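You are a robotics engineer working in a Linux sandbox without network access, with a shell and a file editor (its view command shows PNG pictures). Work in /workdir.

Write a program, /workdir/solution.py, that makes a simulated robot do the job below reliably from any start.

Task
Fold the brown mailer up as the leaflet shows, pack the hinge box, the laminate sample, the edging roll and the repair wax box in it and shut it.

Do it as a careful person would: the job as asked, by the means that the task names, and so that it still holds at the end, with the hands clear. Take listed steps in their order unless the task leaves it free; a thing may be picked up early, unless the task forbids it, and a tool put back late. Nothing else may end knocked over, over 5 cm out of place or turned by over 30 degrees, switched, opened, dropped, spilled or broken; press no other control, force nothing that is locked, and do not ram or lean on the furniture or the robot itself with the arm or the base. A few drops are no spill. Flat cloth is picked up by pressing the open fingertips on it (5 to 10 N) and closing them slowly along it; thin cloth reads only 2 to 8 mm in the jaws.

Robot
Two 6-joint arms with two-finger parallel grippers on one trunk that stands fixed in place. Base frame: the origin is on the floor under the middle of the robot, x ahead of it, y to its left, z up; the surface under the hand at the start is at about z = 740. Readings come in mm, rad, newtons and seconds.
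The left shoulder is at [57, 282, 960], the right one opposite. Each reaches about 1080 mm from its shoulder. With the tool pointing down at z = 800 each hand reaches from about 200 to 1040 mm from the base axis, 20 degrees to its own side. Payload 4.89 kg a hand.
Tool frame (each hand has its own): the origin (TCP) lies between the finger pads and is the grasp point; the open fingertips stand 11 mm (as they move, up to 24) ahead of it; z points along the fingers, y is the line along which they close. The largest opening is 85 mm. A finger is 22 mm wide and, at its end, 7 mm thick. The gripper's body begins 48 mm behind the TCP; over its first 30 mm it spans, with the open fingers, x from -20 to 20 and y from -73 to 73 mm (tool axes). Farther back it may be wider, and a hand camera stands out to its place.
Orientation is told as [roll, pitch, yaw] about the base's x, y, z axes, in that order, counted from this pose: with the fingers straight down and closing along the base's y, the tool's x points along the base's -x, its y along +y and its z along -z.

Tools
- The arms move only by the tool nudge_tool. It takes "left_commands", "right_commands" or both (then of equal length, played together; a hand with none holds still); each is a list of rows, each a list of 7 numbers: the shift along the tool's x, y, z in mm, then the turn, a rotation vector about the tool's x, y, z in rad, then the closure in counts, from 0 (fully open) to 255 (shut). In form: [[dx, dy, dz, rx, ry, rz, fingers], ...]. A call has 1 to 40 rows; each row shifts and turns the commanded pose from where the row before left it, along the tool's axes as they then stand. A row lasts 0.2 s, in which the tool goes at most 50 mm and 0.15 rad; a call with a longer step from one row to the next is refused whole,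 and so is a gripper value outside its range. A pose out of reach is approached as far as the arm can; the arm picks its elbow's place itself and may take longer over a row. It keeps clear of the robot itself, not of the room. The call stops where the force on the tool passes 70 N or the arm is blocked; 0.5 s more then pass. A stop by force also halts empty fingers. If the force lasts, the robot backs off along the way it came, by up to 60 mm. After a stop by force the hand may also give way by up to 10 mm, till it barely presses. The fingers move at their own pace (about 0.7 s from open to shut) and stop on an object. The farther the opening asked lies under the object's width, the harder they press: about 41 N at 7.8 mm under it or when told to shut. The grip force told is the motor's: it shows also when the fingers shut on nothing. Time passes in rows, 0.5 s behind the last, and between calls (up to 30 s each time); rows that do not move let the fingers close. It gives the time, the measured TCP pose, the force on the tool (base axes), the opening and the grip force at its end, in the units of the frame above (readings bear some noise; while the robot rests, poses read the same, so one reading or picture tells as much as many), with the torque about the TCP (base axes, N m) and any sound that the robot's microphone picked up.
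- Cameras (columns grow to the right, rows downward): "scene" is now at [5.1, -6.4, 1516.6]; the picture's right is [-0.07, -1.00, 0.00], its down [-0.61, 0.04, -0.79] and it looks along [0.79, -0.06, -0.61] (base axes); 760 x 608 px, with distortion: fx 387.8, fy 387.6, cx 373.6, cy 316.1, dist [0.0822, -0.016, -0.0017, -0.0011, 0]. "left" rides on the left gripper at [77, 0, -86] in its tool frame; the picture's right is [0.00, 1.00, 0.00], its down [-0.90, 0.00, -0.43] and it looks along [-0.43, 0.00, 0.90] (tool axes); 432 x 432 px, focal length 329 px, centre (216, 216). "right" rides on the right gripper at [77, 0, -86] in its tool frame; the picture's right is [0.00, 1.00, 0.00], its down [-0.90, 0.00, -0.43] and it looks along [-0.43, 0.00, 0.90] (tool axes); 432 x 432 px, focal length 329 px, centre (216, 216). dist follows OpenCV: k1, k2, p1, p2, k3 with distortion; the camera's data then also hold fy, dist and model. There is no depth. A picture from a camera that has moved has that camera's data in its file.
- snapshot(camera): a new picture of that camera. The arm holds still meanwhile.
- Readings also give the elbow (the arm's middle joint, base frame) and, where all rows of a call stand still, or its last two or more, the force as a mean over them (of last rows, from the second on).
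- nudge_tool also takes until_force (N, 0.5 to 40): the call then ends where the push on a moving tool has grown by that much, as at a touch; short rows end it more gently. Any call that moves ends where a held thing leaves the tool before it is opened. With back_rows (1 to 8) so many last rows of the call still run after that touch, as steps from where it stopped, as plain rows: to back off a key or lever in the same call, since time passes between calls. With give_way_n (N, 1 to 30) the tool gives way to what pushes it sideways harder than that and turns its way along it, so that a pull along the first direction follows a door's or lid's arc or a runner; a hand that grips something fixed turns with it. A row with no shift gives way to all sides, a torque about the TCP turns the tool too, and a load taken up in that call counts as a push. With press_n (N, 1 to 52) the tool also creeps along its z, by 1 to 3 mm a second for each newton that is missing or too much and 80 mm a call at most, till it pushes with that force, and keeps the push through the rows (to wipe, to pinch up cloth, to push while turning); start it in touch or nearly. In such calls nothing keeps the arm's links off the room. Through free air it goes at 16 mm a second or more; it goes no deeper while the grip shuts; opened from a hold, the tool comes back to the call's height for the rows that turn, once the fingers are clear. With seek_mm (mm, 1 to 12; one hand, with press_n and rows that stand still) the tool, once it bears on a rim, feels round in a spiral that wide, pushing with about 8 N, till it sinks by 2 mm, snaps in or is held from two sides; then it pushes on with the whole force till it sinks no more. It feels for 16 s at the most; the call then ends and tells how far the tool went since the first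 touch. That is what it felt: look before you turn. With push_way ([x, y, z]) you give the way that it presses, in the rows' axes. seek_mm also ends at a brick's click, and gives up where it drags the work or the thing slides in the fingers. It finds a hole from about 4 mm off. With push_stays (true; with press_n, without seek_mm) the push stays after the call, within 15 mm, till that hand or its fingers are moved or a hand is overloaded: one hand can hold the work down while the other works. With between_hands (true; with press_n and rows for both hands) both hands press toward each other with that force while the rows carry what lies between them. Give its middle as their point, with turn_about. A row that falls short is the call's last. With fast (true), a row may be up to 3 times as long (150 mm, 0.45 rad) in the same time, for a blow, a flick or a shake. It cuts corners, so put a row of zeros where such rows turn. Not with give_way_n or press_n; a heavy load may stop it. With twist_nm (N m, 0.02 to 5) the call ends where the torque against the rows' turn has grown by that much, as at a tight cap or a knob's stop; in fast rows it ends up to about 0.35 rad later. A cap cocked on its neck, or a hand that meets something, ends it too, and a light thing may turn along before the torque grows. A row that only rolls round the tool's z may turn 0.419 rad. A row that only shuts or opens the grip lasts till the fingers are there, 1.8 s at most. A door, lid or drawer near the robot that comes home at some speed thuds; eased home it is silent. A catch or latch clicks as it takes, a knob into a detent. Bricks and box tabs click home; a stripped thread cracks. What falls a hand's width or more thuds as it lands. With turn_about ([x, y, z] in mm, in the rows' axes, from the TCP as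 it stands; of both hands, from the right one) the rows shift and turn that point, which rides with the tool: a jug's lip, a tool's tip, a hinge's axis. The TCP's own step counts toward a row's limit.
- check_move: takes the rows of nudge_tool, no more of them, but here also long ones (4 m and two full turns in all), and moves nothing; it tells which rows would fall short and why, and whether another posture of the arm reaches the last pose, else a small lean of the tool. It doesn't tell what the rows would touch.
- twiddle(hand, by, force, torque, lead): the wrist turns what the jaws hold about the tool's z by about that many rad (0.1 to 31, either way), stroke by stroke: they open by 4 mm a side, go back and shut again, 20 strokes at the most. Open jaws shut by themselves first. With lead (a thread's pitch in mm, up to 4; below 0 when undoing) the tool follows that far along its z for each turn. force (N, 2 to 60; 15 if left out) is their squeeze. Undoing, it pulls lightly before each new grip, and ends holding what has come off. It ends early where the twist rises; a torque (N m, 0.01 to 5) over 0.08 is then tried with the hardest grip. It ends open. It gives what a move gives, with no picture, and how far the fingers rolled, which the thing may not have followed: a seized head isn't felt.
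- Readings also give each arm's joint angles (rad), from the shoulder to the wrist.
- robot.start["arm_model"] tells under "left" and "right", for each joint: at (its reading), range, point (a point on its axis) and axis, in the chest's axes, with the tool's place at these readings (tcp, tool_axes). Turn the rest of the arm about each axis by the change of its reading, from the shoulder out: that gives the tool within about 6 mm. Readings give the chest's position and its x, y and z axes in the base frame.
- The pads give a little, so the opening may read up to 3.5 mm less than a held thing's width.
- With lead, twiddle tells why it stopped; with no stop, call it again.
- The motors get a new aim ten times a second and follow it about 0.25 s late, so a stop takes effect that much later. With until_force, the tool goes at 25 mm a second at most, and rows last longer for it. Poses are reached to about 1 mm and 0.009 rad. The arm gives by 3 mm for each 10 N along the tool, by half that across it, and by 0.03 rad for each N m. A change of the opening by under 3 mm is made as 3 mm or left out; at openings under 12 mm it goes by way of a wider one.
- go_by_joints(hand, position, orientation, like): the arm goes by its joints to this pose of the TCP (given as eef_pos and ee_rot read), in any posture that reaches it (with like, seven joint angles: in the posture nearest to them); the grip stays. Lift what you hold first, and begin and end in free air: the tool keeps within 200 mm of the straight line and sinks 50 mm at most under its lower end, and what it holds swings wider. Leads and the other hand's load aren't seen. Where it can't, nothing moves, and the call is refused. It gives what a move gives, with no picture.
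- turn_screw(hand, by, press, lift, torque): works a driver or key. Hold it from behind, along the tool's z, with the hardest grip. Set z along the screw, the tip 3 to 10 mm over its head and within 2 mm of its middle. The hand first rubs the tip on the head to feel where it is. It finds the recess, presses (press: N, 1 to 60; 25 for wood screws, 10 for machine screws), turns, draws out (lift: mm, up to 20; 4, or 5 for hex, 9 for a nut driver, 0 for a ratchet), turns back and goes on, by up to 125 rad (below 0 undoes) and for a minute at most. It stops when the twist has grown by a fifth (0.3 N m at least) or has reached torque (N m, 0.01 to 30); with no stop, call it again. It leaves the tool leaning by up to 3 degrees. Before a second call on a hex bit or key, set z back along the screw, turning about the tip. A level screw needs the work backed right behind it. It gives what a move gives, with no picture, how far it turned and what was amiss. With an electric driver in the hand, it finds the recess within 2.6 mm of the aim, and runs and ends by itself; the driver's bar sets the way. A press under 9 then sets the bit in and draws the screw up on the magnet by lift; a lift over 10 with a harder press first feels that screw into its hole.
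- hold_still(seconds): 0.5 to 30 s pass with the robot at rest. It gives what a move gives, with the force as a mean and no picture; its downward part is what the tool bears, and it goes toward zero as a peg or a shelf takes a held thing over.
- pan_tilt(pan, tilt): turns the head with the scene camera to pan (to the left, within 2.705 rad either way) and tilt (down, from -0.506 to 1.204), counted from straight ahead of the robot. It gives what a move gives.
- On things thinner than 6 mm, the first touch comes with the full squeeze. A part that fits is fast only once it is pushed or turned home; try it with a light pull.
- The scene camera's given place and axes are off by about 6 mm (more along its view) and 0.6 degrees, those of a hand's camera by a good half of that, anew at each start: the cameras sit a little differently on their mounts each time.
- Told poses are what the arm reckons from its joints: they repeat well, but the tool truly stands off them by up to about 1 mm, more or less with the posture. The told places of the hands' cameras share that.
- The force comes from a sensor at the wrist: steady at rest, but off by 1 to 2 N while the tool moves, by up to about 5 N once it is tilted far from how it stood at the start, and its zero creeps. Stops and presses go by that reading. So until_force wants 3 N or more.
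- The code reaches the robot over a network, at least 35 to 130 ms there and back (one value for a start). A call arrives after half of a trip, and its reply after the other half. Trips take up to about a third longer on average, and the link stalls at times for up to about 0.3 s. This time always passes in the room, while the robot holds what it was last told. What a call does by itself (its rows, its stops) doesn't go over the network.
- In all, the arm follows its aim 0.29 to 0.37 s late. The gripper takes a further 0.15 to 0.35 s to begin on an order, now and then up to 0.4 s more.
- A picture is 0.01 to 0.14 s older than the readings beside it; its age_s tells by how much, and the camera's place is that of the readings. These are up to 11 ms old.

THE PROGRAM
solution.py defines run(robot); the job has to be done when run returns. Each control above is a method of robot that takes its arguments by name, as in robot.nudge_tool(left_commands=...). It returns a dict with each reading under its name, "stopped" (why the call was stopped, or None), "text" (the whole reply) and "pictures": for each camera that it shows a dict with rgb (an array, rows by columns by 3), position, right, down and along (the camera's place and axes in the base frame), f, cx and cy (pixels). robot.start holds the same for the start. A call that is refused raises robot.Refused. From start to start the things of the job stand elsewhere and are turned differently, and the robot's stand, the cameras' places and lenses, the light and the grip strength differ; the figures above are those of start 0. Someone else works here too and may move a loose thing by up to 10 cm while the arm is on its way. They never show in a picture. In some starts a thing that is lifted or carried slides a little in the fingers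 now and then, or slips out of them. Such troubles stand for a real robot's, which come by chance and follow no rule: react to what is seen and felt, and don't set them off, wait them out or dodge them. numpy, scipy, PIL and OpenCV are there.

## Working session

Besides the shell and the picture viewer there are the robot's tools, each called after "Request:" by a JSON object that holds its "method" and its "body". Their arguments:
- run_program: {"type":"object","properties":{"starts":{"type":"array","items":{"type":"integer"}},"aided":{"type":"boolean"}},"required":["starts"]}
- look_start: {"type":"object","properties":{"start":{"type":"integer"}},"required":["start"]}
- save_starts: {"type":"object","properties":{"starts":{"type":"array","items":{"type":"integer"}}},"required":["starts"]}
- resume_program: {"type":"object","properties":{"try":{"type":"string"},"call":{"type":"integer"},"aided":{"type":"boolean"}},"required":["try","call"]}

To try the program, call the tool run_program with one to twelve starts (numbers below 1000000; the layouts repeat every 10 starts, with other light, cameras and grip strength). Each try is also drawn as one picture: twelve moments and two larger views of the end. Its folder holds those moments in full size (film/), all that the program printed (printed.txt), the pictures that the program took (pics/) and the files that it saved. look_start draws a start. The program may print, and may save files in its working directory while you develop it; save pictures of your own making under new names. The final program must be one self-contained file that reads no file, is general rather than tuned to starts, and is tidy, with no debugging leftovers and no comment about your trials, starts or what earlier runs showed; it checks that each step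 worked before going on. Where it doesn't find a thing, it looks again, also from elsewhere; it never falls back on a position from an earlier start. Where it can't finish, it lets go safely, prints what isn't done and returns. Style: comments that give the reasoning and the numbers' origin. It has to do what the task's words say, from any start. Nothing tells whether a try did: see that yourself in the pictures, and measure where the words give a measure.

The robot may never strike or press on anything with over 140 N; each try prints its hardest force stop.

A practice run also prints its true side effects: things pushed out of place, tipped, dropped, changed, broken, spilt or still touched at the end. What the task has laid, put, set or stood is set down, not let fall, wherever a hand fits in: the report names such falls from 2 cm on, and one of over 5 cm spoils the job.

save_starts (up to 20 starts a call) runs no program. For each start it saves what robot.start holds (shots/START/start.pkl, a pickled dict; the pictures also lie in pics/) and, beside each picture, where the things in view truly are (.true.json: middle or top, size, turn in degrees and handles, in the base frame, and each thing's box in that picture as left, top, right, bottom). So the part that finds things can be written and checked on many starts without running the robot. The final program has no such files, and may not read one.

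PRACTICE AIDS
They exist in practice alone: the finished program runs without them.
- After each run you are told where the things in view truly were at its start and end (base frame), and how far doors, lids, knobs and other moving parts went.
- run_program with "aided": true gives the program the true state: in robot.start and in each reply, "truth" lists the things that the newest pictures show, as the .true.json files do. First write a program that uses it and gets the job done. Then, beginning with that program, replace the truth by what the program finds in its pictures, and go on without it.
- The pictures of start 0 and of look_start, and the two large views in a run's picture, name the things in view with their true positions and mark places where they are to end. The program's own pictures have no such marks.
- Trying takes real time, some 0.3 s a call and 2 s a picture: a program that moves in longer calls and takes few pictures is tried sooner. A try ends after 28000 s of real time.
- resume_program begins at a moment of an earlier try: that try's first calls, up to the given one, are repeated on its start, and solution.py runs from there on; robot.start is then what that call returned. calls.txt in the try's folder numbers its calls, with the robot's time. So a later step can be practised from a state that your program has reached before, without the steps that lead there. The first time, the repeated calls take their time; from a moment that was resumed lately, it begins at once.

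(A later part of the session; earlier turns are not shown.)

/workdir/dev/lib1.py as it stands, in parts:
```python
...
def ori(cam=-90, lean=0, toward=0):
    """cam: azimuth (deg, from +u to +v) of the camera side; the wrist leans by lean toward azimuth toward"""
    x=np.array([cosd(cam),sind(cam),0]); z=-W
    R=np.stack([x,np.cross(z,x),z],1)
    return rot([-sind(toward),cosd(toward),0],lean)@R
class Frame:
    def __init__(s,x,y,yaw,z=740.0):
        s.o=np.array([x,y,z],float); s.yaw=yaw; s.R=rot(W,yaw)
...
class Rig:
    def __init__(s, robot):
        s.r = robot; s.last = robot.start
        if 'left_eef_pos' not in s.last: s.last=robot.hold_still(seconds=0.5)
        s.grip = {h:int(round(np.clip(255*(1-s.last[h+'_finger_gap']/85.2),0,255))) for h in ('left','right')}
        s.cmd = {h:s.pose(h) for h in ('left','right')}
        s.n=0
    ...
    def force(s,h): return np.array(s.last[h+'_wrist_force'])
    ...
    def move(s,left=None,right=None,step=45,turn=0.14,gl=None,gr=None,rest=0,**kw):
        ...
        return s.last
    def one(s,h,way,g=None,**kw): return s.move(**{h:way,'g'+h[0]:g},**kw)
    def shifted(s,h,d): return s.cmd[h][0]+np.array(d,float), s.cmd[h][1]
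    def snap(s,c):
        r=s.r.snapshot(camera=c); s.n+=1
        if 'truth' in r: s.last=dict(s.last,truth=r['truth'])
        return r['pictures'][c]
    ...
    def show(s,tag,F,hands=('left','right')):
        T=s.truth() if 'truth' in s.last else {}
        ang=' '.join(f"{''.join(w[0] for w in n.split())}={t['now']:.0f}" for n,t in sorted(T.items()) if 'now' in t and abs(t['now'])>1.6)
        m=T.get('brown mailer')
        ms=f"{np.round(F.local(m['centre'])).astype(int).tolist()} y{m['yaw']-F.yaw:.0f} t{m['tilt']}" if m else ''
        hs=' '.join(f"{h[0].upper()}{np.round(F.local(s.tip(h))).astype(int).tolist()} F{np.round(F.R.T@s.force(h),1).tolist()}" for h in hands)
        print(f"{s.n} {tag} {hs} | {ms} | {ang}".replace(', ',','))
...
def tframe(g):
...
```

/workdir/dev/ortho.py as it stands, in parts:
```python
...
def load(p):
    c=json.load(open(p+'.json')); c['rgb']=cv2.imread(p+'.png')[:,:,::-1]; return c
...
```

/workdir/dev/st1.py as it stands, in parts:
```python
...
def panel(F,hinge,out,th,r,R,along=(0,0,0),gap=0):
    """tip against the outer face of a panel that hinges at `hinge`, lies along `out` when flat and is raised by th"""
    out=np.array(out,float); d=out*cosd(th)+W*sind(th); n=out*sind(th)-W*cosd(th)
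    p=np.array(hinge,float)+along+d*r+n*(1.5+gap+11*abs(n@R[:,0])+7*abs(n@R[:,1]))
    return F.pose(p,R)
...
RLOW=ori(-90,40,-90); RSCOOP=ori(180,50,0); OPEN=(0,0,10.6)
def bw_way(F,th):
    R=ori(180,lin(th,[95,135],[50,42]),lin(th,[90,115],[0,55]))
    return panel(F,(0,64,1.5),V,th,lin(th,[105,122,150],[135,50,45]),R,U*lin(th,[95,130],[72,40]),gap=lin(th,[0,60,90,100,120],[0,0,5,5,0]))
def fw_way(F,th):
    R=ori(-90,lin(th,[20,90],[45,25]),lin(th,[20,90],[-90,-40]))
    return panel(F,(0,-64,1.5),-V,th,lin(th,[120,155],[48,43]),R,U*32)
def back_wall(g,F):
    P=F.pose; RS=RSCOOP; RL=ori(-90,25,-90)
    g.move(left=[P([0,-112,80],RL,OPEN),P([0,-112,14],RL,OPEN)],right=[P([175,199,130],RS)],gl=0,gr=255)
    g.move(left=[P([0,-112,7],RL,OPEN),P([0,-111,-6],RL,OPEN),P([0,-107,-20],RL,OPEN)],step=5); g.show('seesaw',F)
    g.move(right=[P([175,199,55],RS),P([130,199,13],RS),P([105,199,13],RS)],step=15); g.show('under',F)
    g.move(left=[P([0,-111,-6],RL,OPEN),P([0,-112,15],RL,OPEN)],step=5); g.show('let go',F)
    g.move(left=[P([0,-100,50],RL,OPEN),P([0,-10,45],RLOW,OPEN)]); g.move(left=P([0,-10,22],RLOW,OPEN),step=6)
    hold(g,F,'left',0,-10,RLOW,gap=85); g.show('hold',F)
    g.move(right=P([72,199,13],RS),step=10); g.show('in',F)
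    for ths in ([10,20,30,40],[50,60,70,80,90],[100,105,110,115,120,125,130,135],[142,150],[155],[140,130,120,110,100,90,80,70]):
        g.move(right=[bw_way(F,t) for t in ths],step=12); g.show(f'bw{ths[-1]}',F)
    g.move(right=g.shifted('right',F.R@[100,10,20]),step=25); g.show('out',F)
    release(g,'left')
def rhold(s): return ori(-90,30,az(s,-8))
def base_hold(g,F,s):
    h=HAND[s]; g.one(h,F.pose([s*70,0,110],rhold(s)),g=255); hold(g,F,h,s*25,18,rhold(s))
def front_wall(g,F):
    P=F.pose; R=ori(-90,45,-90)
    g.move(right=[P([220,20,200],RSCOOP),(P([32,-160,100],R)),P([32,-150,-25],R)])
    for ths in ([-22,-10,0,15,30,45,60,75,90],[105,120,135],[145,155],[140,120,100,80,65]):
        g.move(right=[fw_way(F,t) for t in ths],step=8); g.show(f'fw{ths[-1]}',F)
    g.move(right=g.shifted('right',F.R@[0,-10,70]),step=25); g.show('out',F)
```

Request:
{"method": "run_program", "body": {"starts": [4], "aided": true}}

```text
start 4: the program ran to its end; ended at 112 s after 56 calls; force stops 0; side effects: spares mailer is still touched; picture: runs/020_start4/film.png
truly, at the start (base frame, mm): brown mailer middle [745.0, 28.0, 741.0], turned -101.0 degrees; hinge box middle [750.0, 361.0, 749.0], turned -165.0 degrees; brown mailer inside top [749.0, 28.0, 743.0], turned -101.0 degrees; laminate sample middle [797.0, -330.0, 749.0], turned -84.0 degrees; edging roll middle [701.0, -380.0, 749.0], turned 41.0 degrees; repair wax box middle [930.0, 274.0, 748.0], turned 171.0 degrees; brown mailer left front ear middle [678.0, 173.0, 741.0], turned to -0.0 degrees (shut 90.0, open 0.0); brown mailer left wall top middle [778.0, 195.0, 741.0], turned to 0.0 degrees (shut 90.0, open 0.0); brown mailer left outer wall middle [771.0, 161.0, 741.0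], turned to 0.0 degrees (shut 90.0, open 0.0); brown mailer left inner wall middle [784.0, 229.0, 741.0], turned to 0.0 degrees (shut 90.0, open 0.0); brown mailer front wall middle [652.0, 47.0, 741.0], turned to 0.0 degrees (shut 90.0, open 0.0); brown mailer right inner wall middle [706.0, -172.0, 741.0], turned to 0.0 degrees (shut 90.0, open 0.0); brown mailer right wall top middle [713.0, -138.0, 741.0], turned to 0.0 degrees (shut 90.0, open 0.0); brown mailer left back ear middle [862.0, 137.0, 741.0], turned to 0.0 degrees (shut 90.0, open 0.0); brown mailer right outer wall middle [719.0, -104.0, 741.0], turned to 0.0 degrees (shut 90.0, open 0.0); brown mailer right back ear middle [813.0, -116.0, 741.0], turned to 0.0 degrees (shut 90.0, open 0.0)
truly, at the end (base frame, mm): brown mailer middle [658.0, 3.0, 741.0], turned -89.0 degrees; hinge box middle [750.0, 361.0, 749.0], turned -165.0 degrees; brown mailer inside top [662.0, 3.0, 743.0], turned -89.0 degrees; laminate sample middle [797.0, -330.0, 749.0], turned -84.0 degrees; edging roll middle [701.0, -380.0, 749.0], turned 41.0 degrees; repair wax box middle [930.0, 274.0, 748.0], turned 171.0 degrees; brown mailer back wall middle [736.0, 4.0, 770.0], turned to 63.9 degrees (shut 90.0, open 0.0); brown mailer front wall middle [582.0, 3.0, 771.0], turned to 68.1 degrees (shut 90.0, open 0.0); brown mailer left outer wall middle [656.0, 138.0, 741.0], turned to 0.0 degrees (shut 90.0, open 0.0); brown mailer left back ear middle [734.0, 133.0, 768.0], turned to -0.9 degrees (shut 90.0, open 0.0); brown mailer right front ear middle [609.0, -104.0, 780.0], turned to 75.6 degrees (shut 90.0, open 0.0); brown mailer left front ear middle [577.0, 131.0, 768.0], turned to -8.4 degrees (shut 90.0,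 open 0.0); brown mailer right wall top middle [660.0, -167.0, 742.0], turned to 0.0 degrees (shut 90.0, open 0.0); brown mailer left wall top middle [656.0, 173.0, 742.0], turned to 0.0 degrees (shut 90.0, open 0.0); brown mailer right inner wall middle [660.0, -201.0, 742.0], turned to 0.0 degrees (shut 90.0, open 0.0); brown mailer right outer wall middle [659.0, -132.0, 741.0], turned to 0.0 degrees (shut 90.0, open 0.0)
truly, parts that move: brown mailer left front ear turns from 90 (shut) to 0 (open) degrees: -0 at the start, -21.5 to -0 on the way, -8.4 at the end; brown mailer left wall top turns from 90 (shut) to 0 (open) degrees: 0 at the start, 0 to 0 on the way, 0 at the end; brown mailer left outer wall turns from 90 (shut) to 0 (open) degrees: 0 at the start, 0 to 0.4 on the way, 0 at the end; brown mailer left inner wall turns from 90 (shut) to 0 (open) degrees: 0 at the start, 0 to 0 on the way, -0 at the end; brown mailer front wall turns from 90 (shut) to 0 (open) degrees: 0 at the start, -1.9 to 145.2 on the way, 68.1 at the end; brown mailer right inner wall turns from 90 (shut) to 0 (open) degrees: 0 at the start, 0 to 0 on the way, 0 at the end; brown mailer right wall top turns from 90 (shut) to 0 (open) degrees: 0 at the start, 0 to 0 on the way, 0 at the end; brown mailer left back ear turns from 90 (shut) to 0 (open) degrees: 0 at the start, -8.2 to 0 on the way, -0.9 at the end
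t0 | bw=12 l=4 rlw=30
22 in L[-1,-2,0] F[-3.9,5.8,38.1] R[75,198,13] F[7.1,-0.6,-2.6] | [-3,-4,1] y2 t0 | bw=11 l=6 rlw=54
23 bw40 L[-1,-2,0] F[-4.0,5.6,38.1] R[74,174,77] F[3.4,0.1,-4.9] | [-3,-5,1] y2 t0 | bw=40 l=7 rlw=59
24 bw90 L[-1,-2,0] F[-3.9,5.6,38.2] R[73,76,137] F[1.9,1.7,-0.6] | [-3,-5,1] y2 t0 | bw=86 l=7 rlw=49
25 bw135 L[0,-2,0] F[-3.6,5.4,37.9] R[41,35,42] F[1.4,4.6,3.7] | [-3,-5,1] y2 t0 | bw=129 rlw=30
26 bw150 L[0,-2,0] F[-3.6,5.6,37.0] R[42,30,37] F[-0.3,6.2,17.3] | [-3,-5,1] y2 t0 | bw=136 lbe=-3 l=-13 rbe=-3 rlw=30
27 bw155 L[0,-2,0] F[-3.4,5.5,36.7] R[42,29,36] F[2.3,7.3,20.5] | [-3,-5,1] y2 t0 | bw=139 lbe=-8 l=-18 rbe=-8 rlw=30
28 bw70 L[0,-2,0] F[-2.9,6.4,37.6] R[72,121,124] F[0.0,-0.6,-0.7] | [-3,-5,1] y2 t0 | bw=82 l=-3 rlw=30
29 out L[0,-2,0] F[-4.1,5.6,38.7] R[173,131,144] F[-1.0,-0.6,-0.5] | [-3,-5,1] y2 t0 | bw=67 l=-3 rlw=30
[658.06566973   3.47743641 740.        ] -89.4831487014186
37 fw90 L[-25,17,4] F[0.5,3.9,32.9] R[33,-79,49] F[-0.1,-4.9,-3.9] | [0,0,1] y0 t0 | bw=66 fw=87 l=-3
38 fw135 L[-25,17,4] F[0.3,4.1,33.3] R[33,-40,41] F[-0.8,-4.1,-0.3] | [0,0,1] y0 t0 | bw=66 fw=131 l=-3
39 fw155 L[-25,17,4] F[0.5,4.8,32.5] R[33,-30,31] F[-0.1,-9.6,12.0] | [0,0,1] y0 t0 | bw=66 fw=145 lfe=-22 l=-3 rfe=-22
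40 fw65 L[-25,17,4] F[0.9,4.2,33.4] R[33,-98,39] F[-0.6,-0.5,-1.8] | [0,0,1] y0 t0 | bw=66 fw=74 lfe=-8 l=-3 rfe=-8
41 out L[-25,17,4] F[0.3,3.8,33.4] R[33,-107,109] F[-1.0,-0.9,-1.2] | [0,0,1] y0 t0 | bw=66 fw=74 lfe=-8 l=-3 rfe=-8
[657.97024634   3.37104173 740.        ] -89.37611607199095
45 ear90 L[-25,17,4] F[0.2,3.8,33.4] R[118,27,26] F[0.4,0.1,-1.1] | [0,0,1] y0 t0 | bw=77 fw=74 rbe=82 rfe=-8 rlw=30
46 ear150 L[-25,17,4] F[1.2,3.9,33.3] R[70,36,26] F[-0.1,-2.2,-0.5] | [0,0,1] y0 t0 | bw=65 fw=74 lfe=-8 rbe=143 rfe=-8 rlw=30
48 earout L[-25,17,4] F[-0.3,4.5,32.7] R[168,18,106] F[-1.2,-0.6,-1.6] | [0,0,1] y0 t0 | bw=64 fw=74 lfe=-8 rbe=72 rlw=30
49 rbe L[-25,17,4] F[-0.3,4.5,32.7] R[168,18,106] F[-1.2,-0.6,-1.6] | [0,0,1] y0 t0 | bw=64 fw=74 lfe=-8 rbe=72 rlw=30
52 ear90 L[-25,17,4] F[0.3,3.6,33.8] R[120,-30,26] F[0.5,-0.4,-0.3] | [0,0,1] y0 t0 | bw=64 fw=82 lfe=-8 rbe=72 rfe=81
53 ear150 L[-25,17,4] F[0.7,3.7,33.3] R[68,-41,26] F[0.9,1.4,-0.5] | [0,0,1] y0 t0 | bw=64 fw=68 lfe=-8 rbe=72 rfe=150
55 earout L[-25,17,4] F[-0.4,3.2,33.5] R[169,-36,106] F[-0.5,-0.7,-0.5] | [0,0,1] y0 t0 | bw=64 fw=68 lfe=-8 rfe=76
56 rfe L[-25,17,4] F[-0.4,3.2,33.5] R[169,-36,106] F[-0.5,-0.7,-0.5] | [0,0,1] y0 t0 | bw=64 fw=68 lfe=-8 rfe=76
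```

```bash
cd /workdir; head -30 runs/020_start4/printed.txt; ls runs/020_start4 runs/020_start4/pics runs/020_start4/film
```

```text
drag [745.33655323  28.46749324 740.        ] -101.0734547362052
2 press L[-105,30,3] F[0.2,-1.4,7.0] R[104,50,4] F[-0.2,-1.1,5.4] | [1,0,1] y0 t0 | 
3 dragged L[-65,-64,4] F[-3.3,2.5,10.3] R[136,-5,3] F[-1.9,3.1,5.2] | [36,-65,1] y7 t0 | 
drag [674.04285486   6.26515889 740.        ] -94.15856263592974
6 press L[-105,36,3] F[-0.1,-0.9,7.5] R[105,44,3] F[0.7,-2.9,7.0] | [0,0,1] y0 t0 | 
7 dragged L[-101,20,3] F[-1.2,4.9,6.7] R[108,41,3] F[-1.4,0.7,7.7] | [5,-7,1] y2 t0 | 
drag [665.52182364   1.65784747 740.        ] -91.4983923486727
10 press L[-105,38,4] F[-0.3,-2.7,8.3] R[106,41,4] F[-0.1,-1.8,6.8] | [0,0,1] y0 t0 | 
11 dragged L[-105,35,3] F[-2.0,4.1,6.3] R[106,41,3] F[0.1,-1.6,7.9] | [1,-1,1] y0 t0 | 
drag [664.18174652   1.01102975 740.        ] -90.75327579951109
[664.18174652   1.01102975 740.        ] -90.75327579951109
15 seesaw L[0,-102,-33] F[-0.3,-1.2,0.0] R[176,198,129] F[0.1,0.2,-1.2] | [0,-3,14] y-0 t19 | fw=-2
16 under L[0,-102,-33] F[0.1,-0.7,0.3] R[105,198,13] F[0.0,-0.5,-1.2] | [0,-3,14] y-0 t19 | fw=-2
17 let go L[0,-106,2] F[-0.3,-0.0,-1.4] R[106,198,13] F[0.0,-0.9,-1.7] | [-2,-4,12] y1 t15 | rlw=2
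21 hold L[0,0,0] F[-3.8,9.1,38.1] R[106,198,13] F[0.5,0.2,-2.9] | [-2,-3,1] y1 t0 | bw=12 l=4 rlw=30
22 in L[-1,-2,0] F[-3.9,5.8,38.1] R[75,198,13] F[7.1,-0.6,-2.6] | [-3,-4,1] y2 t0 | bw=11 l=6 rlw=54
23 bw40 L[-1,-2,0] F[-4.0,5.6,38.1] R[74,174,77] F[3.4,0.1,-4.9] | [-3,-5,1] y2 t0 | bw=40 l=7 rlw=59
24 bw90 L[-1,-2,0] F[-3.9,5.6,38.2] R[73,76,137] F[1.9,1.7,-0.6] | [-3,-5,1] y2 t0 | bw=86 l=7 rlw=49
25 bw135 L[0,-2,0] F[-3.6,5.4,37.9] R[41,35,42] F[1.4,4.6,3.7] | [-3,-5,1] y2 t0 | bw=129 rlw=30
26 bw150 L[0,-2,0] F[-3.6,5.6,37.0] R[42,30,37] F[-0.3,6.2,17.3] | [-3,-5,1] y2 t0 | bw=136 lbe=-3 l=-13 rbe=-3 rlw=30
27 bw155 L[0,-2,0] F[-3.4,5.5,36.7] R[42,29,36] F[2.3,7.3,20.5] | [-3,-5,1] y2 t0 | bw=139 lbe=-8 l=-18 rbe=-8 rlw=30
28 bw70 L[0,-2,0] F[-2.9,6.4,37.6] R[72,121,124] F[0.0,-0.6,-0.7] | [-3,-5,1] y2 t0 | bw=82 l=-3 rlw=30
29 out L[0,-2,0] F[-4.1,5.6,38.7] R[173,131,144] F[-1.0,-0.6,-0.5] | [-3,-5,1] y2 t0 | bw=67 l=-3 rlw=30
[658.06566973   3.47743641 740.        ] -89.4831487014186
37 fw90 L[-25,17,4] F[0.5,3.9,32.9] R[33,-79,49] F[-0.1,-4.9,-3.9] | [0,0,1] y0 t0 | bw=66 fw=87 l=-3
38 fw135 L[-25,17,4] F[0.3,4.1,33.3] R[33,-40,41] F[-0.8,-4.1,-0.3] | [0,0,1] y0 t0 | bw=66 fw=131 l=-3
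39 fw155 L[-25,17,4] F[0.5,4.8,32.5] R[33,-30,31] F[-0.1,-9.6,12.0] | [0,0,1] y0 t0 | bw=66 fw=145 lfe=-22 l=-3 rfe=-22
40 fw65 L[-25,17,4] F[0.9,4.2,33.4] R[33,-98,39] F[-0.6,-0.5,-1.8] | [0,0,1] y0 t0 | bw=66 fw=74 lfe=-8 l=-3 rfe=-8
41 out L[-25,17,4] F[0.3,3.8,33.4] R[33,-107,109] F[-1.0,-0.9,-1.2] | [0,0,1] y0 t0 | bw=66 fw=74 lfe=-8 l=-3 rfe=-8
[657.97024634   3.37104173 740.        ] -89.37611607199095
runs/020_start4:
calls.txt
film
film.png
pics
printed.txt
solution.py

runs/020_start4/film:
00_0s.png
01_13s.png
02_21s.png
03_32s.png
04_44s.png
05_54s.png
06_64s.png
07_74s.png
08_83s.png
09_97s.png
10_107s.png
11_112s.png

runs/020_start4/pics:
000_left.json
000_left.png
000_right.json
000_right.png
000_scene.json
000_scene.png
016_scene.json
016_scene.png
041_scene.json
041_scene.png
055_scene.json
055_scene.png
064_scene.json
064_scene.png
072_scene.json
072_scene.png
```

View /workdir/runs/020_start4/film.png

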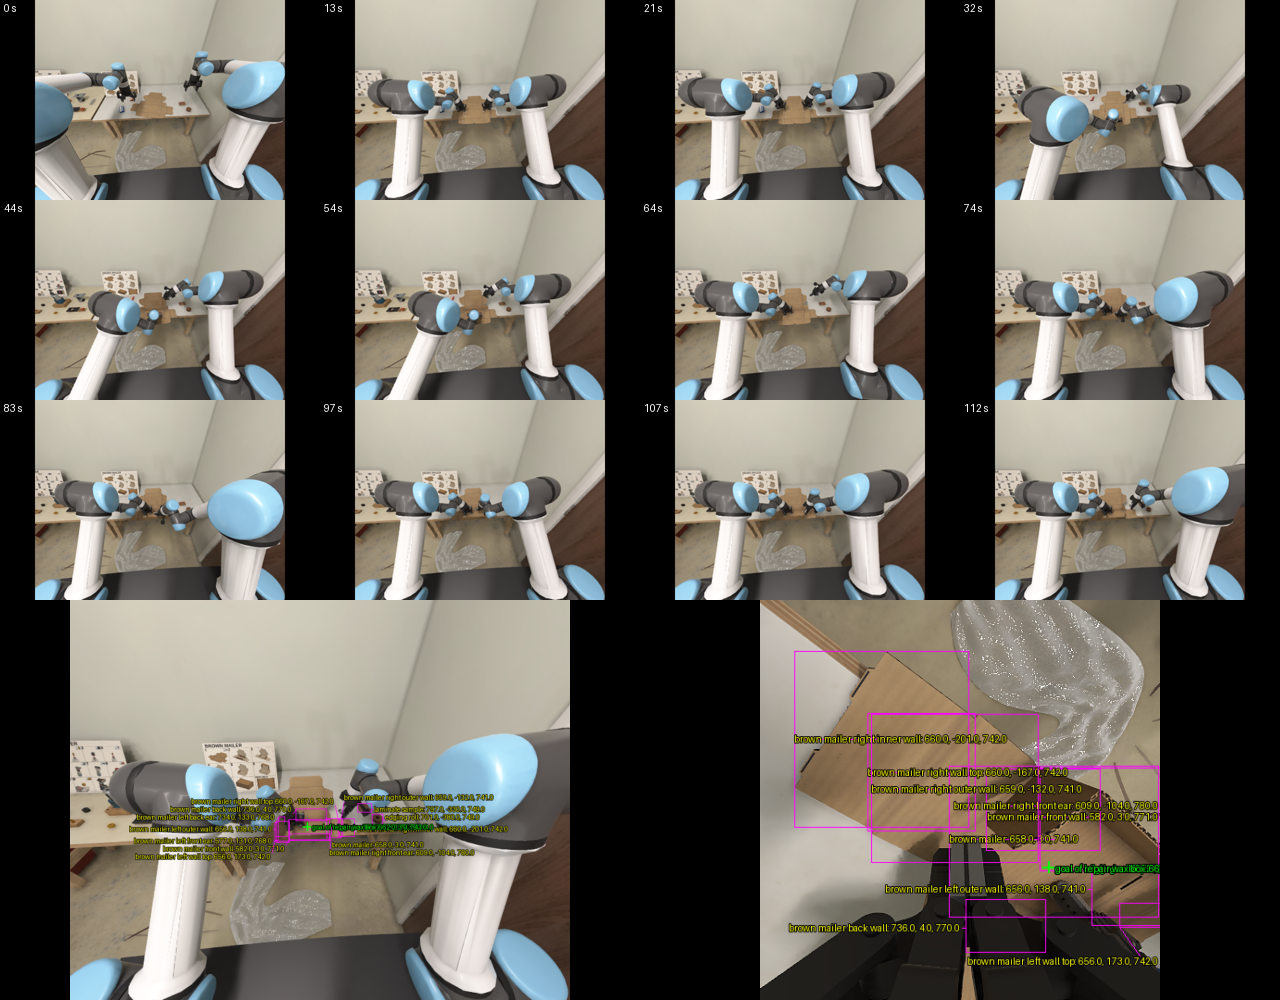

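```bash
cd /workdir; cut -c1-110 runs/020_start4/calls.txt | head -45
```

```text
1 2.6 s nudge_tool
2 3.8 s nudge_tool
3 7.4 s nudge_tool
4 8.9 s nudge_tool
5 9.9 s nudge_tool
6 11.1 s nudge_tool
7 13.3 s nudge_tool
8 14.7 s nudge_tool
9 15.8 s nudge_tool
10 17.0 s nudge_tool
11 19.2 s nudge_tool
12 20.6 s nudge_tool
13 20.7 s snapshot
14 24.6 s nudge_tool
15 26.8 s nudge_tool
16 29.8 s nudge_tool
17 32.0 s nudge_tool
18 33.5 s nudge_tool
19 34.9 s nudge_tool
20 35.7 s nudge_tool
21 37.7 s nudge_tool
22 39.1 s nudge_tool
23 41.2 s nudge_tool
24 44.0 s nudge_tool
25 48.0 s nudge_tool
26 49.0 s nudge_tool
27 49.9 s nudge_tool
28 54.4 s nudge_tool
29 56.1 s nudge_tool
30 57.5 s nudge_tool
31 58.7 s nudge_tool
32 58.7 s snapshot
33 60.8 s nudge_tool
34 62.2 s nudge_tool
35 64.2 s nudge_tool
36 69.4 s nudge_tool
37 74.5 s nudge_tool
38 76.3 s nudge_tool
39 77.7 s nudge_tool
40 81.1 s nudge_tool
41 83.2 s nudge_tool
42 83.3 s snapshot
43 88.0 s nudge_tool
44 90.4 s nudge_tool
45 94.9 s nudge_tool
```

```bash
cd /workdir; python3 - <<'EOF'
import re
s=open('dev/lib1.py').read()
s=s.replace("""    def __init__(s, robot):
        s.r = robot; s.last = robot.start""","""    def __init__(s, robot, resume=None):
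        s.r = robot; s.last = robot.start; s.log={}
        if resume:
            s.log={k:v for k,v in pickle.load(open(f'/workdir/runs/{resume[0]}/cmd.pkl','rb')).items() if k<=resume[1]}
            s.cmd,s.grip=map(dict,s.log[max(s.log)]); s.n=resume[1]
            if 'left_eef_pos' not in s.last: s.last=robot.hold_still(seconds=0.5); s.n+=1
            return""")
s=s.replace("""                break
            extra=""","""                s.keep(); break
            s.keep()
            extra=""")
s=s.replace("""    def one(s,h""","""    def keep(s):
        s.log[s.n]=(dict(s.cmd),dict(s.grip)); pickle.dump(s.log,open('cmd.pkl','wb'))
    def one(s,h""")
open('dev/lib1.py','w').write(s)
s=open('dev/st1.py').read()
a=s.index("    for ths in ([10,20,30,40]"); b=s.index("def rhold")
s=s[:a]+'''    for ths in ([10,20,30,40,50,60,70,80,90],[100,105,110,115,120,125,130,135],[142,150]):
        g.move(right=[bw_way(F,t) for t in ths],step=12); g.show(f'bw{ths[-1]}',F)
    flat_back(g,F)
def flat_back(g,F):
    P=F.pose
    while g.move(left=P([0,-5,14],RLOW,OPEN),step=8)['stopped']: pass
    g.move(left=[P([0,-170,25],RLOW,OPEN),P([-260,-170,70],RLOW,OPEN)],step=30); g.show('L gone',F)
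    for ths in ([160],[170],[180]):
        g.move(right=[bw_way(F,t) for t in ths],step=6); g.show(f'bw{ths[-1]}',F)
    for k in range(4):
        if g.force('right')[2]>38: break
        g.move(right=g.shifted('right',[0,0,-5]),step=5); g.show('down',F)
    g.move(right=[bw_way(F,t) for t in (170,160,150,140,130,120,110,100,90,80)],step=12); g.show('back',F)
    g.move(right=g.shifted('right',F.R@[100,10,20]),step=25); g.show('out',F)
'''+s[b:]
s=s.replace("""    for ths in ([-22,-10,0,15,30,45,60,75,90],[105,120,135],[145,155],[140,120,100,80,65]):
        g.move(right=[fw_way(F,t) for t in ths],step=8); g.show(f'fw{ths[-1]}',F)
""","""    for ths in ([-22,-10,0,15,30,45,60,75,90],[105,120,135],[145,155],[168],[180]):
        g.move(right=[fw_way(F,t) for t in ths],step=8); g.show(f'fw{ths[-1]}',F)
    for k in range(4):
        if g.force('right')[2]>38: break
        g.move(right=g.shifted('right',[0,0,-5]),step=5); g.show('down',F)
    g.move(right=[fw_way(F,t) for t in (170,155,140,120,100,80)],step=10); g.show('back',F)
""")
open('dev/st1.py','w').write(s)
EOF
cat > dev/run.py <<'EOF'
def run(robot):
    g=Rig(robot); g.n=14; g.snap('scene'); F=tframe(g); print(F.o,F.yaw)
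    back_wall(g,F); g.snap('scene'); F=tframe(g); print(F.o,F.yaw); g.show('bw',F)
    base_hold(g,F,-1)
    front_wall(g,F); g.snap('scene'); F=tframe(g); print(F.o,F.yaw); g.show('fw',F)
EOF
./mk
```

```text
(no output)
```

Request:
{"method": "resume_program", "body": {"try": "020_start4", "call": 13, "aided": true}}

```text
start 4: the program ran to its end; ended at 92 s after 36 calls; force stops 0; side effects: spares mailer is still touched; picture: runs/021_start4/film.png
truly, at the start (base frame, mm): brown mailer middle [745.0, 28.0, 741.0], turned -101.0 degrees; hinge box middle [750.0, 361.0, 749.0], turned -165.0 degrees; brown mailer inside top [749.0, 28.0, 743.0], turned -101.0 degrees; laminate sample middle [797.0, -330.0, 749.0], turned -84.0 degrees; edging roll middle [701.0, -380.0, 749.0], turned 41.0 degrees; repair wax box middle [930.0, 274.0, 748.0], turned 171.0 degrees; brown mailer left front ear middle [678.0, 173.0, 741.0], turned to -0.0 degrees (shut 90.0, open 0.0); brown mailer left wall top middle [778.0, 195.0, 741.0], turned to 0.0 degrees (shut 90.0, open 0.0); brown mailer left outer wall middle [771.0, 161.0, 741.0], turned to 0.0 degrees (shut 90.0, open 0.0); brown mailer left inner wall middle [784.0, 229.0, 741.0], turned to 0.0 degrees (shut 90.0, open 0.0); brown mailer front wall middle [652.0, 47.0, 741.0], turned to 0.0 degrees (shut 90.0, open 0.0); brown mailer right inner wall middle [706.0, -172.0, 741.0], turned to 0.0 degrees (shut 90.0, open 0.0); brown mailer right wall top middle [713.0, -138.0, 741.0], turned to 0.0 degrees (shut 90.0, open 0.0); brown mailer left back ear middle [862.0, 137.0, 741.0], turned to 0.0 degrees (shut 90.0, open 0.0); brown mailer right outer wall middle [719.0, -104.0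, 741.0], turned to 0.0 degrees (shut 90.0, open 0.0); brown mailer right back ear middle [813.0, -116.0, 741.0], turned to 0.0 degrees (shut 90.0, open 0.0)
truly, at the end (base frame, mm): brown mailer middle [637.0, 1.0, 741.0], turned -98.0 degrees; hinge box middle [750.0, 361.0, 749.0], turned -165.0 degrees; brown mailer inside top [641.0, 0.0, 743.0], turned -98.0 degrees; laminate sample middle [797.0, -330.0, 749.0], turned -84.0 degrees; repair wax box middle [930.0, 274.0, 748.0], turned 171.0 degrees; brown mailer back wall middle [704.0, -8.0, 773.0], turned to 83.3 degrees (shut 90.0, open 0.0); brown mailer front wall middle [574.0, 9.0, 773.0], turned to 92.0 degrees (shut 90.0, open 0.0); brown mailer left outer wall middle [654.0, 135.0, 741.0], turned to 0.0 degrees (shut 90.0, open 0.0); brown mailer left back ear middle [726.0, 118.0, 771.0], turned to -11.4 degrees (shut 90.0, open 0.0); brown mailer lid middle [719.0, -10.0, 865.0], turned to -4.5 degrees (shut 90.0, open 0.0); brown mailer left front ear middle [571.0, 132.0, 772.0], turned to -42.0 degrees (shut 90.0, open 0.0); brown mailer right front ear middle [540.0, -109.0, 772.0], turned to -40.7 degrees (shut 90.0, open 0.0); brown mailer left wall top middle [659.0, 169.0, 742.0], turned to 0.0 degrees (shut 90.0, open 0.0); brown mailer left lid wing middle [735.0, 104.0, 867.0], turned to 0.0 degrees (shut 90.0, open 0.0); brown mailer left inner wall middle [663.0, 203.0, 742.0], turned to -0.0 degrees (shut 90.0, open 0.0); brown mailer right outer wall middle [619.0, -133.0, 741.0], turned to 0.0 degrees (shut 90.0, open 0.0)
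truly, parts that move: brown mailer left front ear turns from 90 (shut) to 0 (open) degrees: -0 at the start, -78.9 to -0 on the way, -42 at the end; brown mailer left wall top turns from 90 (shut) to 0 (open) degrees: 0 at the start, 0 to 0 on the way, 0 at the end; brown mailer left outer wall turns from 90 (shut) to 0 (open) degrees: 0 at the start, 0 to 0.1 on the way, 0 at the end; brown mailer left inner wall turns from 90 (shut) to 0 (open) degrees: 0 at the start, 0 to 0 on the way, -0 at the end; brown mailer front wall turns from 90 (shut) to 0 (open) degrees: 0 at the start, -1.9 to 162.2 on the way, 92 at the end; brown mailer right inner wall turns from 90 (shut) to 0 (open) degrees: 0 at the start, 0 to 0 on the way, -0 at the end; brown mailer right wall top turns from 90 (shut) to 0 (open) degrees: 0 at the start, 0 to 0 on the way, 0 at the end; brown mailer left back ear turns from 90 (shut) to 0 (open) degrees: 0 at the start, -11.4 to 0 on the way, -11.4 at the end
0 | bw=128 rlw=29
27 bw150 L[0,-1,0] F[-3.7,6.1,35.7] R[41,31,37] F[0.7,6.3,15.3] | [-3,-6,1] y2 t0 | bw=136 lbe=-2 l=-13 rbe=-2 rlw=29
29 L gone L[-260,-161,59] F[0.2,-0.6,-1.3] R[41,30,33] F[1.5,2.3,9.5] | [-3,-6,1] y2 t0 | bw=141 l=-5 rbe=-10 rlw=29
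30 bw160 L[-260,-161,59] F[0.4,-0.5,-1.5] R[41,28,31] F[0.1,6.8,16.8] | [-3,-6,1] y2 t0 | bw=144 l=-5 rbe=-14 rlw=29
31 bw170 L[-260,-161,60] F[0.5,-0.9,-1.4] R[41,27,30] F[0.2,9.0,24.7] | [-3,-6,1] y2 t0 | bw=146 l=-5 rbe=-20 rlw=29
32 bw180 L[-260,-161,60] F[0.3,-0.8,-1.6] R[41,26,28] F[-0.6,7.5,39.4] | [-3,-6,1] y2 t0 | bw=150 l=-5 rbe=-28 rlw=29
33 back L[-260,-161,60] F[-0.1,-0.5,-2.0] R[72,101,132] F[-0.2,-0.5,-1.2] | [0,-27,1] y-7 t0 | bw=83 l=-4 rbe=-11 rlw=29
34 out L[-260,-161,60] F[-0.1,-0.1,-1.8] R[173,111,152] F[-0.5,-0.6,-1.1] | [0,-27,1] y-7 t0 | l=-4 rbe=-11 rlw=29
[636.80319523   0.81037596 740.        ] -97.58148582667535
35 bw L[-243,-163,60] F[-0.1,-0.1,-1.8] R[154,158,152] F[-0.4,-0.7,-1.1] | [0,0,1] y-0 t0 | l=-4 rbe=-11 rlw=29
40 fw90 L[-25,19,4] F[0.2,3.2,34.3] R[33,-77,49] F[-0.2,-5.6,-0.8] | [0,0,1] y-0 t0 | bw=83 fw=89 lbe=-11 l=-4
41 fw135 L[-25,19,4] F[0.4,3.6,34.2] R[33,-38,42] F[-1.8,-4.4,0.1] | [0,0,1] y-0 t0 | bw=83 fw=132 lbe=-11 l=-4
42 fw155 L[-25,19,4] F[-0.1,4.3,33.8] R[33,-29,31] F[2.0,-8.2,11.9] | [0,0,1] y-0 t0 | bw=83 fw=146 lbe=-11 lfe=-22 l=-4 rbe=-11 rfe=-22
43 fw168 L[-25,19,4] F[-0.3,3.6,33.9] R[33,-24,24] F[1.8,-8.0,13.6] | [0,0,1] y-0 t0 | bw=83 fw=155 lbe=-11 lfe=-54 l=-4 rbe=-11 rfe=-54
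44 fw180 L[-25,19,4] F[-0.3,4.5,33.4] R[33,-22,18] F[1.6,-8.4,19.0] | [0,0,1] y-0 t0 | bw=83 fw=161 lbe=-11 lfe=-77 l=-4 rbe=-11 rfe=-76
45 down L[-25,19,4] F[-0.0,4.7,32.9] R[33,-22,18] F[2.6,-8.7,27.7] | [0,0,1] y-0 t0 | bw=83 fw=162 lbe=-11 lfe=-79 l=-4 rbe=-11 rfe=-76
46 down L[-25,19,4] F[-0.2,5.5,32.3] R[33,-22,17] F[3.3,-11.3,36.2] | [0,0,1] y-0 t0 | bw=83 fw=162 lbe=-11 lfe=-79 l=-4 rbe=-11 rfe=-76
47 down L[-25,19,4] F[-0.1,5.9,31.7] R[33,-21,17] F[4.2,-13.4,47.3] | [0,0,1] y-0 t0 | bw=83 fw=162 lbe=-11 lfe=-79 l=-4 rbe=-11 rfe=-76
48 back L[-25,19,4] F[-0.1,3.7,34.3] R[33,-84,46] F[-0.4,-0.5,-0.8] | [0,0,1] y-0 t0 | bw=83 fw=92 lbe=-11 lfe=-42 l=-4 rfe=-41
49 out L[-25,19,4] F[-0.2,3.1,34.5] R[33,-94,116] F[-0.4,-1.7,-1.1] | [0,0,1] y-0 t0 | bw=83 fw=92 lbe=-11 lfe=-42 l=-4 rfe=-41
[636.63538203   0.81807181 740.        ] -97.42048830323378
50 fw L[-25,19,4] F[-0.2,3.1,34.5] R[33,-94,116] F[-0.4,-1.7,-1.1] | [0,0,1] y-1 t0 | bw=83 fw=92 lbe=-11 lfe=-42 l=-4 rfe=-41
```

```bash
cd /workdir; cut -c1-110 runs/021_start4/calls.txt | sed -n '12,30p'; head -14 runs/021_start4/printed.txt; ls runs/021_start4
```

```text
12 20.6 s nudge_tool
13 20.7 s snapshot
14 20.8 s snapshot
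15 24.6 s nudge_tool
16 26.9 s nudge_tool
17 29.9 s nudge_tool
18 32.1 s nudge_tool
19 33.5 s nudge_tool
20 35.0 s nudge_tool
21 35.8 s nudge_tool
22 37.8 s nudge_tool
23 39.2 s nudge_tool
24 43.5 s nudge_tool
25 47.5 s nudge_tool
26 48.5 s nudge_tool
27 49.9 s nudge_tool
28 53.6 s nudge_tool
29 54.6 s nudge_tool
30 55.6 s nudge_tool
[664.18174652   1.01102975 740.        ] -90.75327579951109
17 seesaw L[0,-101,-32] F[-0.6,-0.6,0.5] R[175,200,130] F[-1.0,-0.6,-1.6] | [0,-2,14] y-0 t19 | fw=-2
18 under L[0,-101,-32] F[0.0,-0.3,0.4] R[104,199,13] F[-0.6,-0.2,-1.1] | [0,-2,14] y-0 t19 | fw=-2
19 let go L[0,-105,3] F[-0.1,-0.2,-1.4] R[105,199,13] F[-0.2,-0.5,-1.5] | [-2,-5,11] y1 t16 | rlw=2
23 hold L[0,1,0] F[-2.8,9.6,36.3] R[105,199,13] F[0.6,0.7,-2.9] | [-2,-4,1] y1 t0 | bw=11 l=4 rlw=30
24 in L[0,0,0] F[-2.9,7.2,36.9] R[75,199,14] F[6.8,-0.2,-2.5] | [-3,-5,1] y2 t0 | bw=11 l=6 rlw=53
25 bw90 L[0,0,0] F[-3.8,7.4,36.3] R[74,78,138] F[2.1,1.7,-1.4] | [-3,-5,1] y2 t0 | bw=86 l=7 rlw=47
26 bw135 L[0,-1,0] F[-3.5,6.3,36.8] R[41,36,42] F[1.7,4.5,3.9] | [-3,-5,1] y2 t0 | bw=128 rlw=29
27 bw150 L[0,-1,0] F[-3.7,6.1,35.7] R[41,31,37] F[0.7,6.3,15.3] | [-3,-6,1] y2 t0 | bw=136 lbe=-2 l=-13 rbe=-2 rlw=29
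29 L gone L[-260,-161,59] F[0.2,-0.6,-1.3] R[41,30,33] F[1.5,2.3,9.5] | [-3,-6,1] y2 t0 | bw=141 l=-5 rbe=-10 rlw=29
30 bw160 L[-260,-161,59] F[0.4,-0.5,-1.5] R[41,28,31] F[0.1,6.8,16.8] | [-3,-6,1] y2 t0 | bw=144 l=-5 rbe=-14 rlw=29
31 bw170 L[-260,-161,60] F[0.5,-0.9,-1.4] R[41,27,30] F[0.2,9.0,24.7] | [-3,-6,1] y2 t0 | bw=146 l=-5 rbe=-20 rlw=29
32 bw180 L[-260,-161,60] F[0.3,-0.8,-1.6] R[41,26,28] F[-0.6,7.5,39.4] | [-3,-6,1] y2 t0 | bw=150 l=-5 rbe=-28 rlw=29
33 back L[-260,-161,60] F[-0.1,-0.5,-2.0] R[72,101,132] F[-0.2,-0.5,-1.2] | [0,-27,1] y-7 t0 | bw=83 l=-4 rbe=-11 rlw=29
calls.txt
cmd.pkl
film
film.png
pics
printed.txt
solution.py
```

View /workdir/runs/021_start4/film.png

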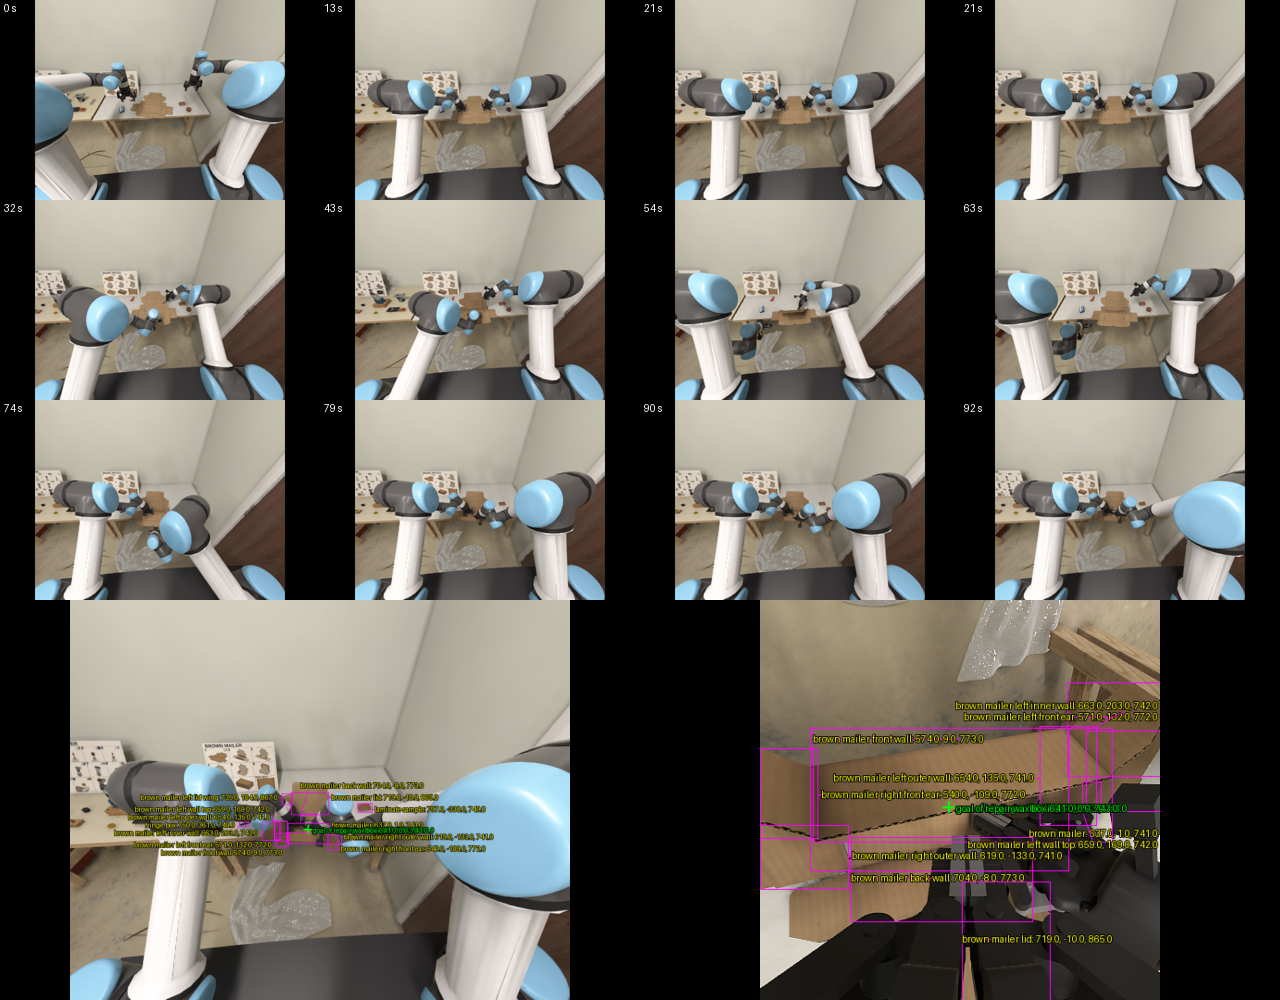

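```bash
cd /workdir; python3 - <<'EOF'
import pickle
L=pickle.load(open('runs/021_start4/cmd.pkl','rb')); pickle.dump({k-1:v for k,v in L.items()},open('/tmp/cmd021.pkl','wb'))
EOF
cp /tmp/cmd021.pkl runs/021_start4/cmd.pkl
cat > dev/run.py <<'EOF'
def run(robot):
    g=Rig(robot,('021_start4',26)); F=Frame(664.18,1.01,-90.75); g.show('start',F)
    g.move(right=[bw_way(F,t) for t in (135,125)],step=8); g.show('125',F)
    F=Frame(658.3,3.4,-89.4)
    def way(th): return panel(F,(0,64,1.5),V,th,50,ori(180,42,55),U*40)
    for th in (125,140,155,170,180):
        g.move(right=way(th),step=6); g.show(f'bw{th}',F)
    for k in range(5):
        if g.force('right')[2]>52: break
        g.move(right=g.shifted('right',[0,0,-5]),step=5); g.show('down',F)
    g.move(right=[way(t) for t in (170,160,150,140,130,120,110,100,90,80,70)],step=12); g.show('back',F)
    for th in (90,110,125,140,155,170,180):
        g.move(right=way(th),step=8); g.show(f'bw{th}',F)
    g.last=robot.hold_still(seconds=15); g.n+=1; g.show('dwell',F)
    g.move(right=[way(t) for t in (170,160,150,140,130,120,110,100,90,80,70)],step=12); g.show('back',F)
EOF
./mk
```

```text
(no output)
```

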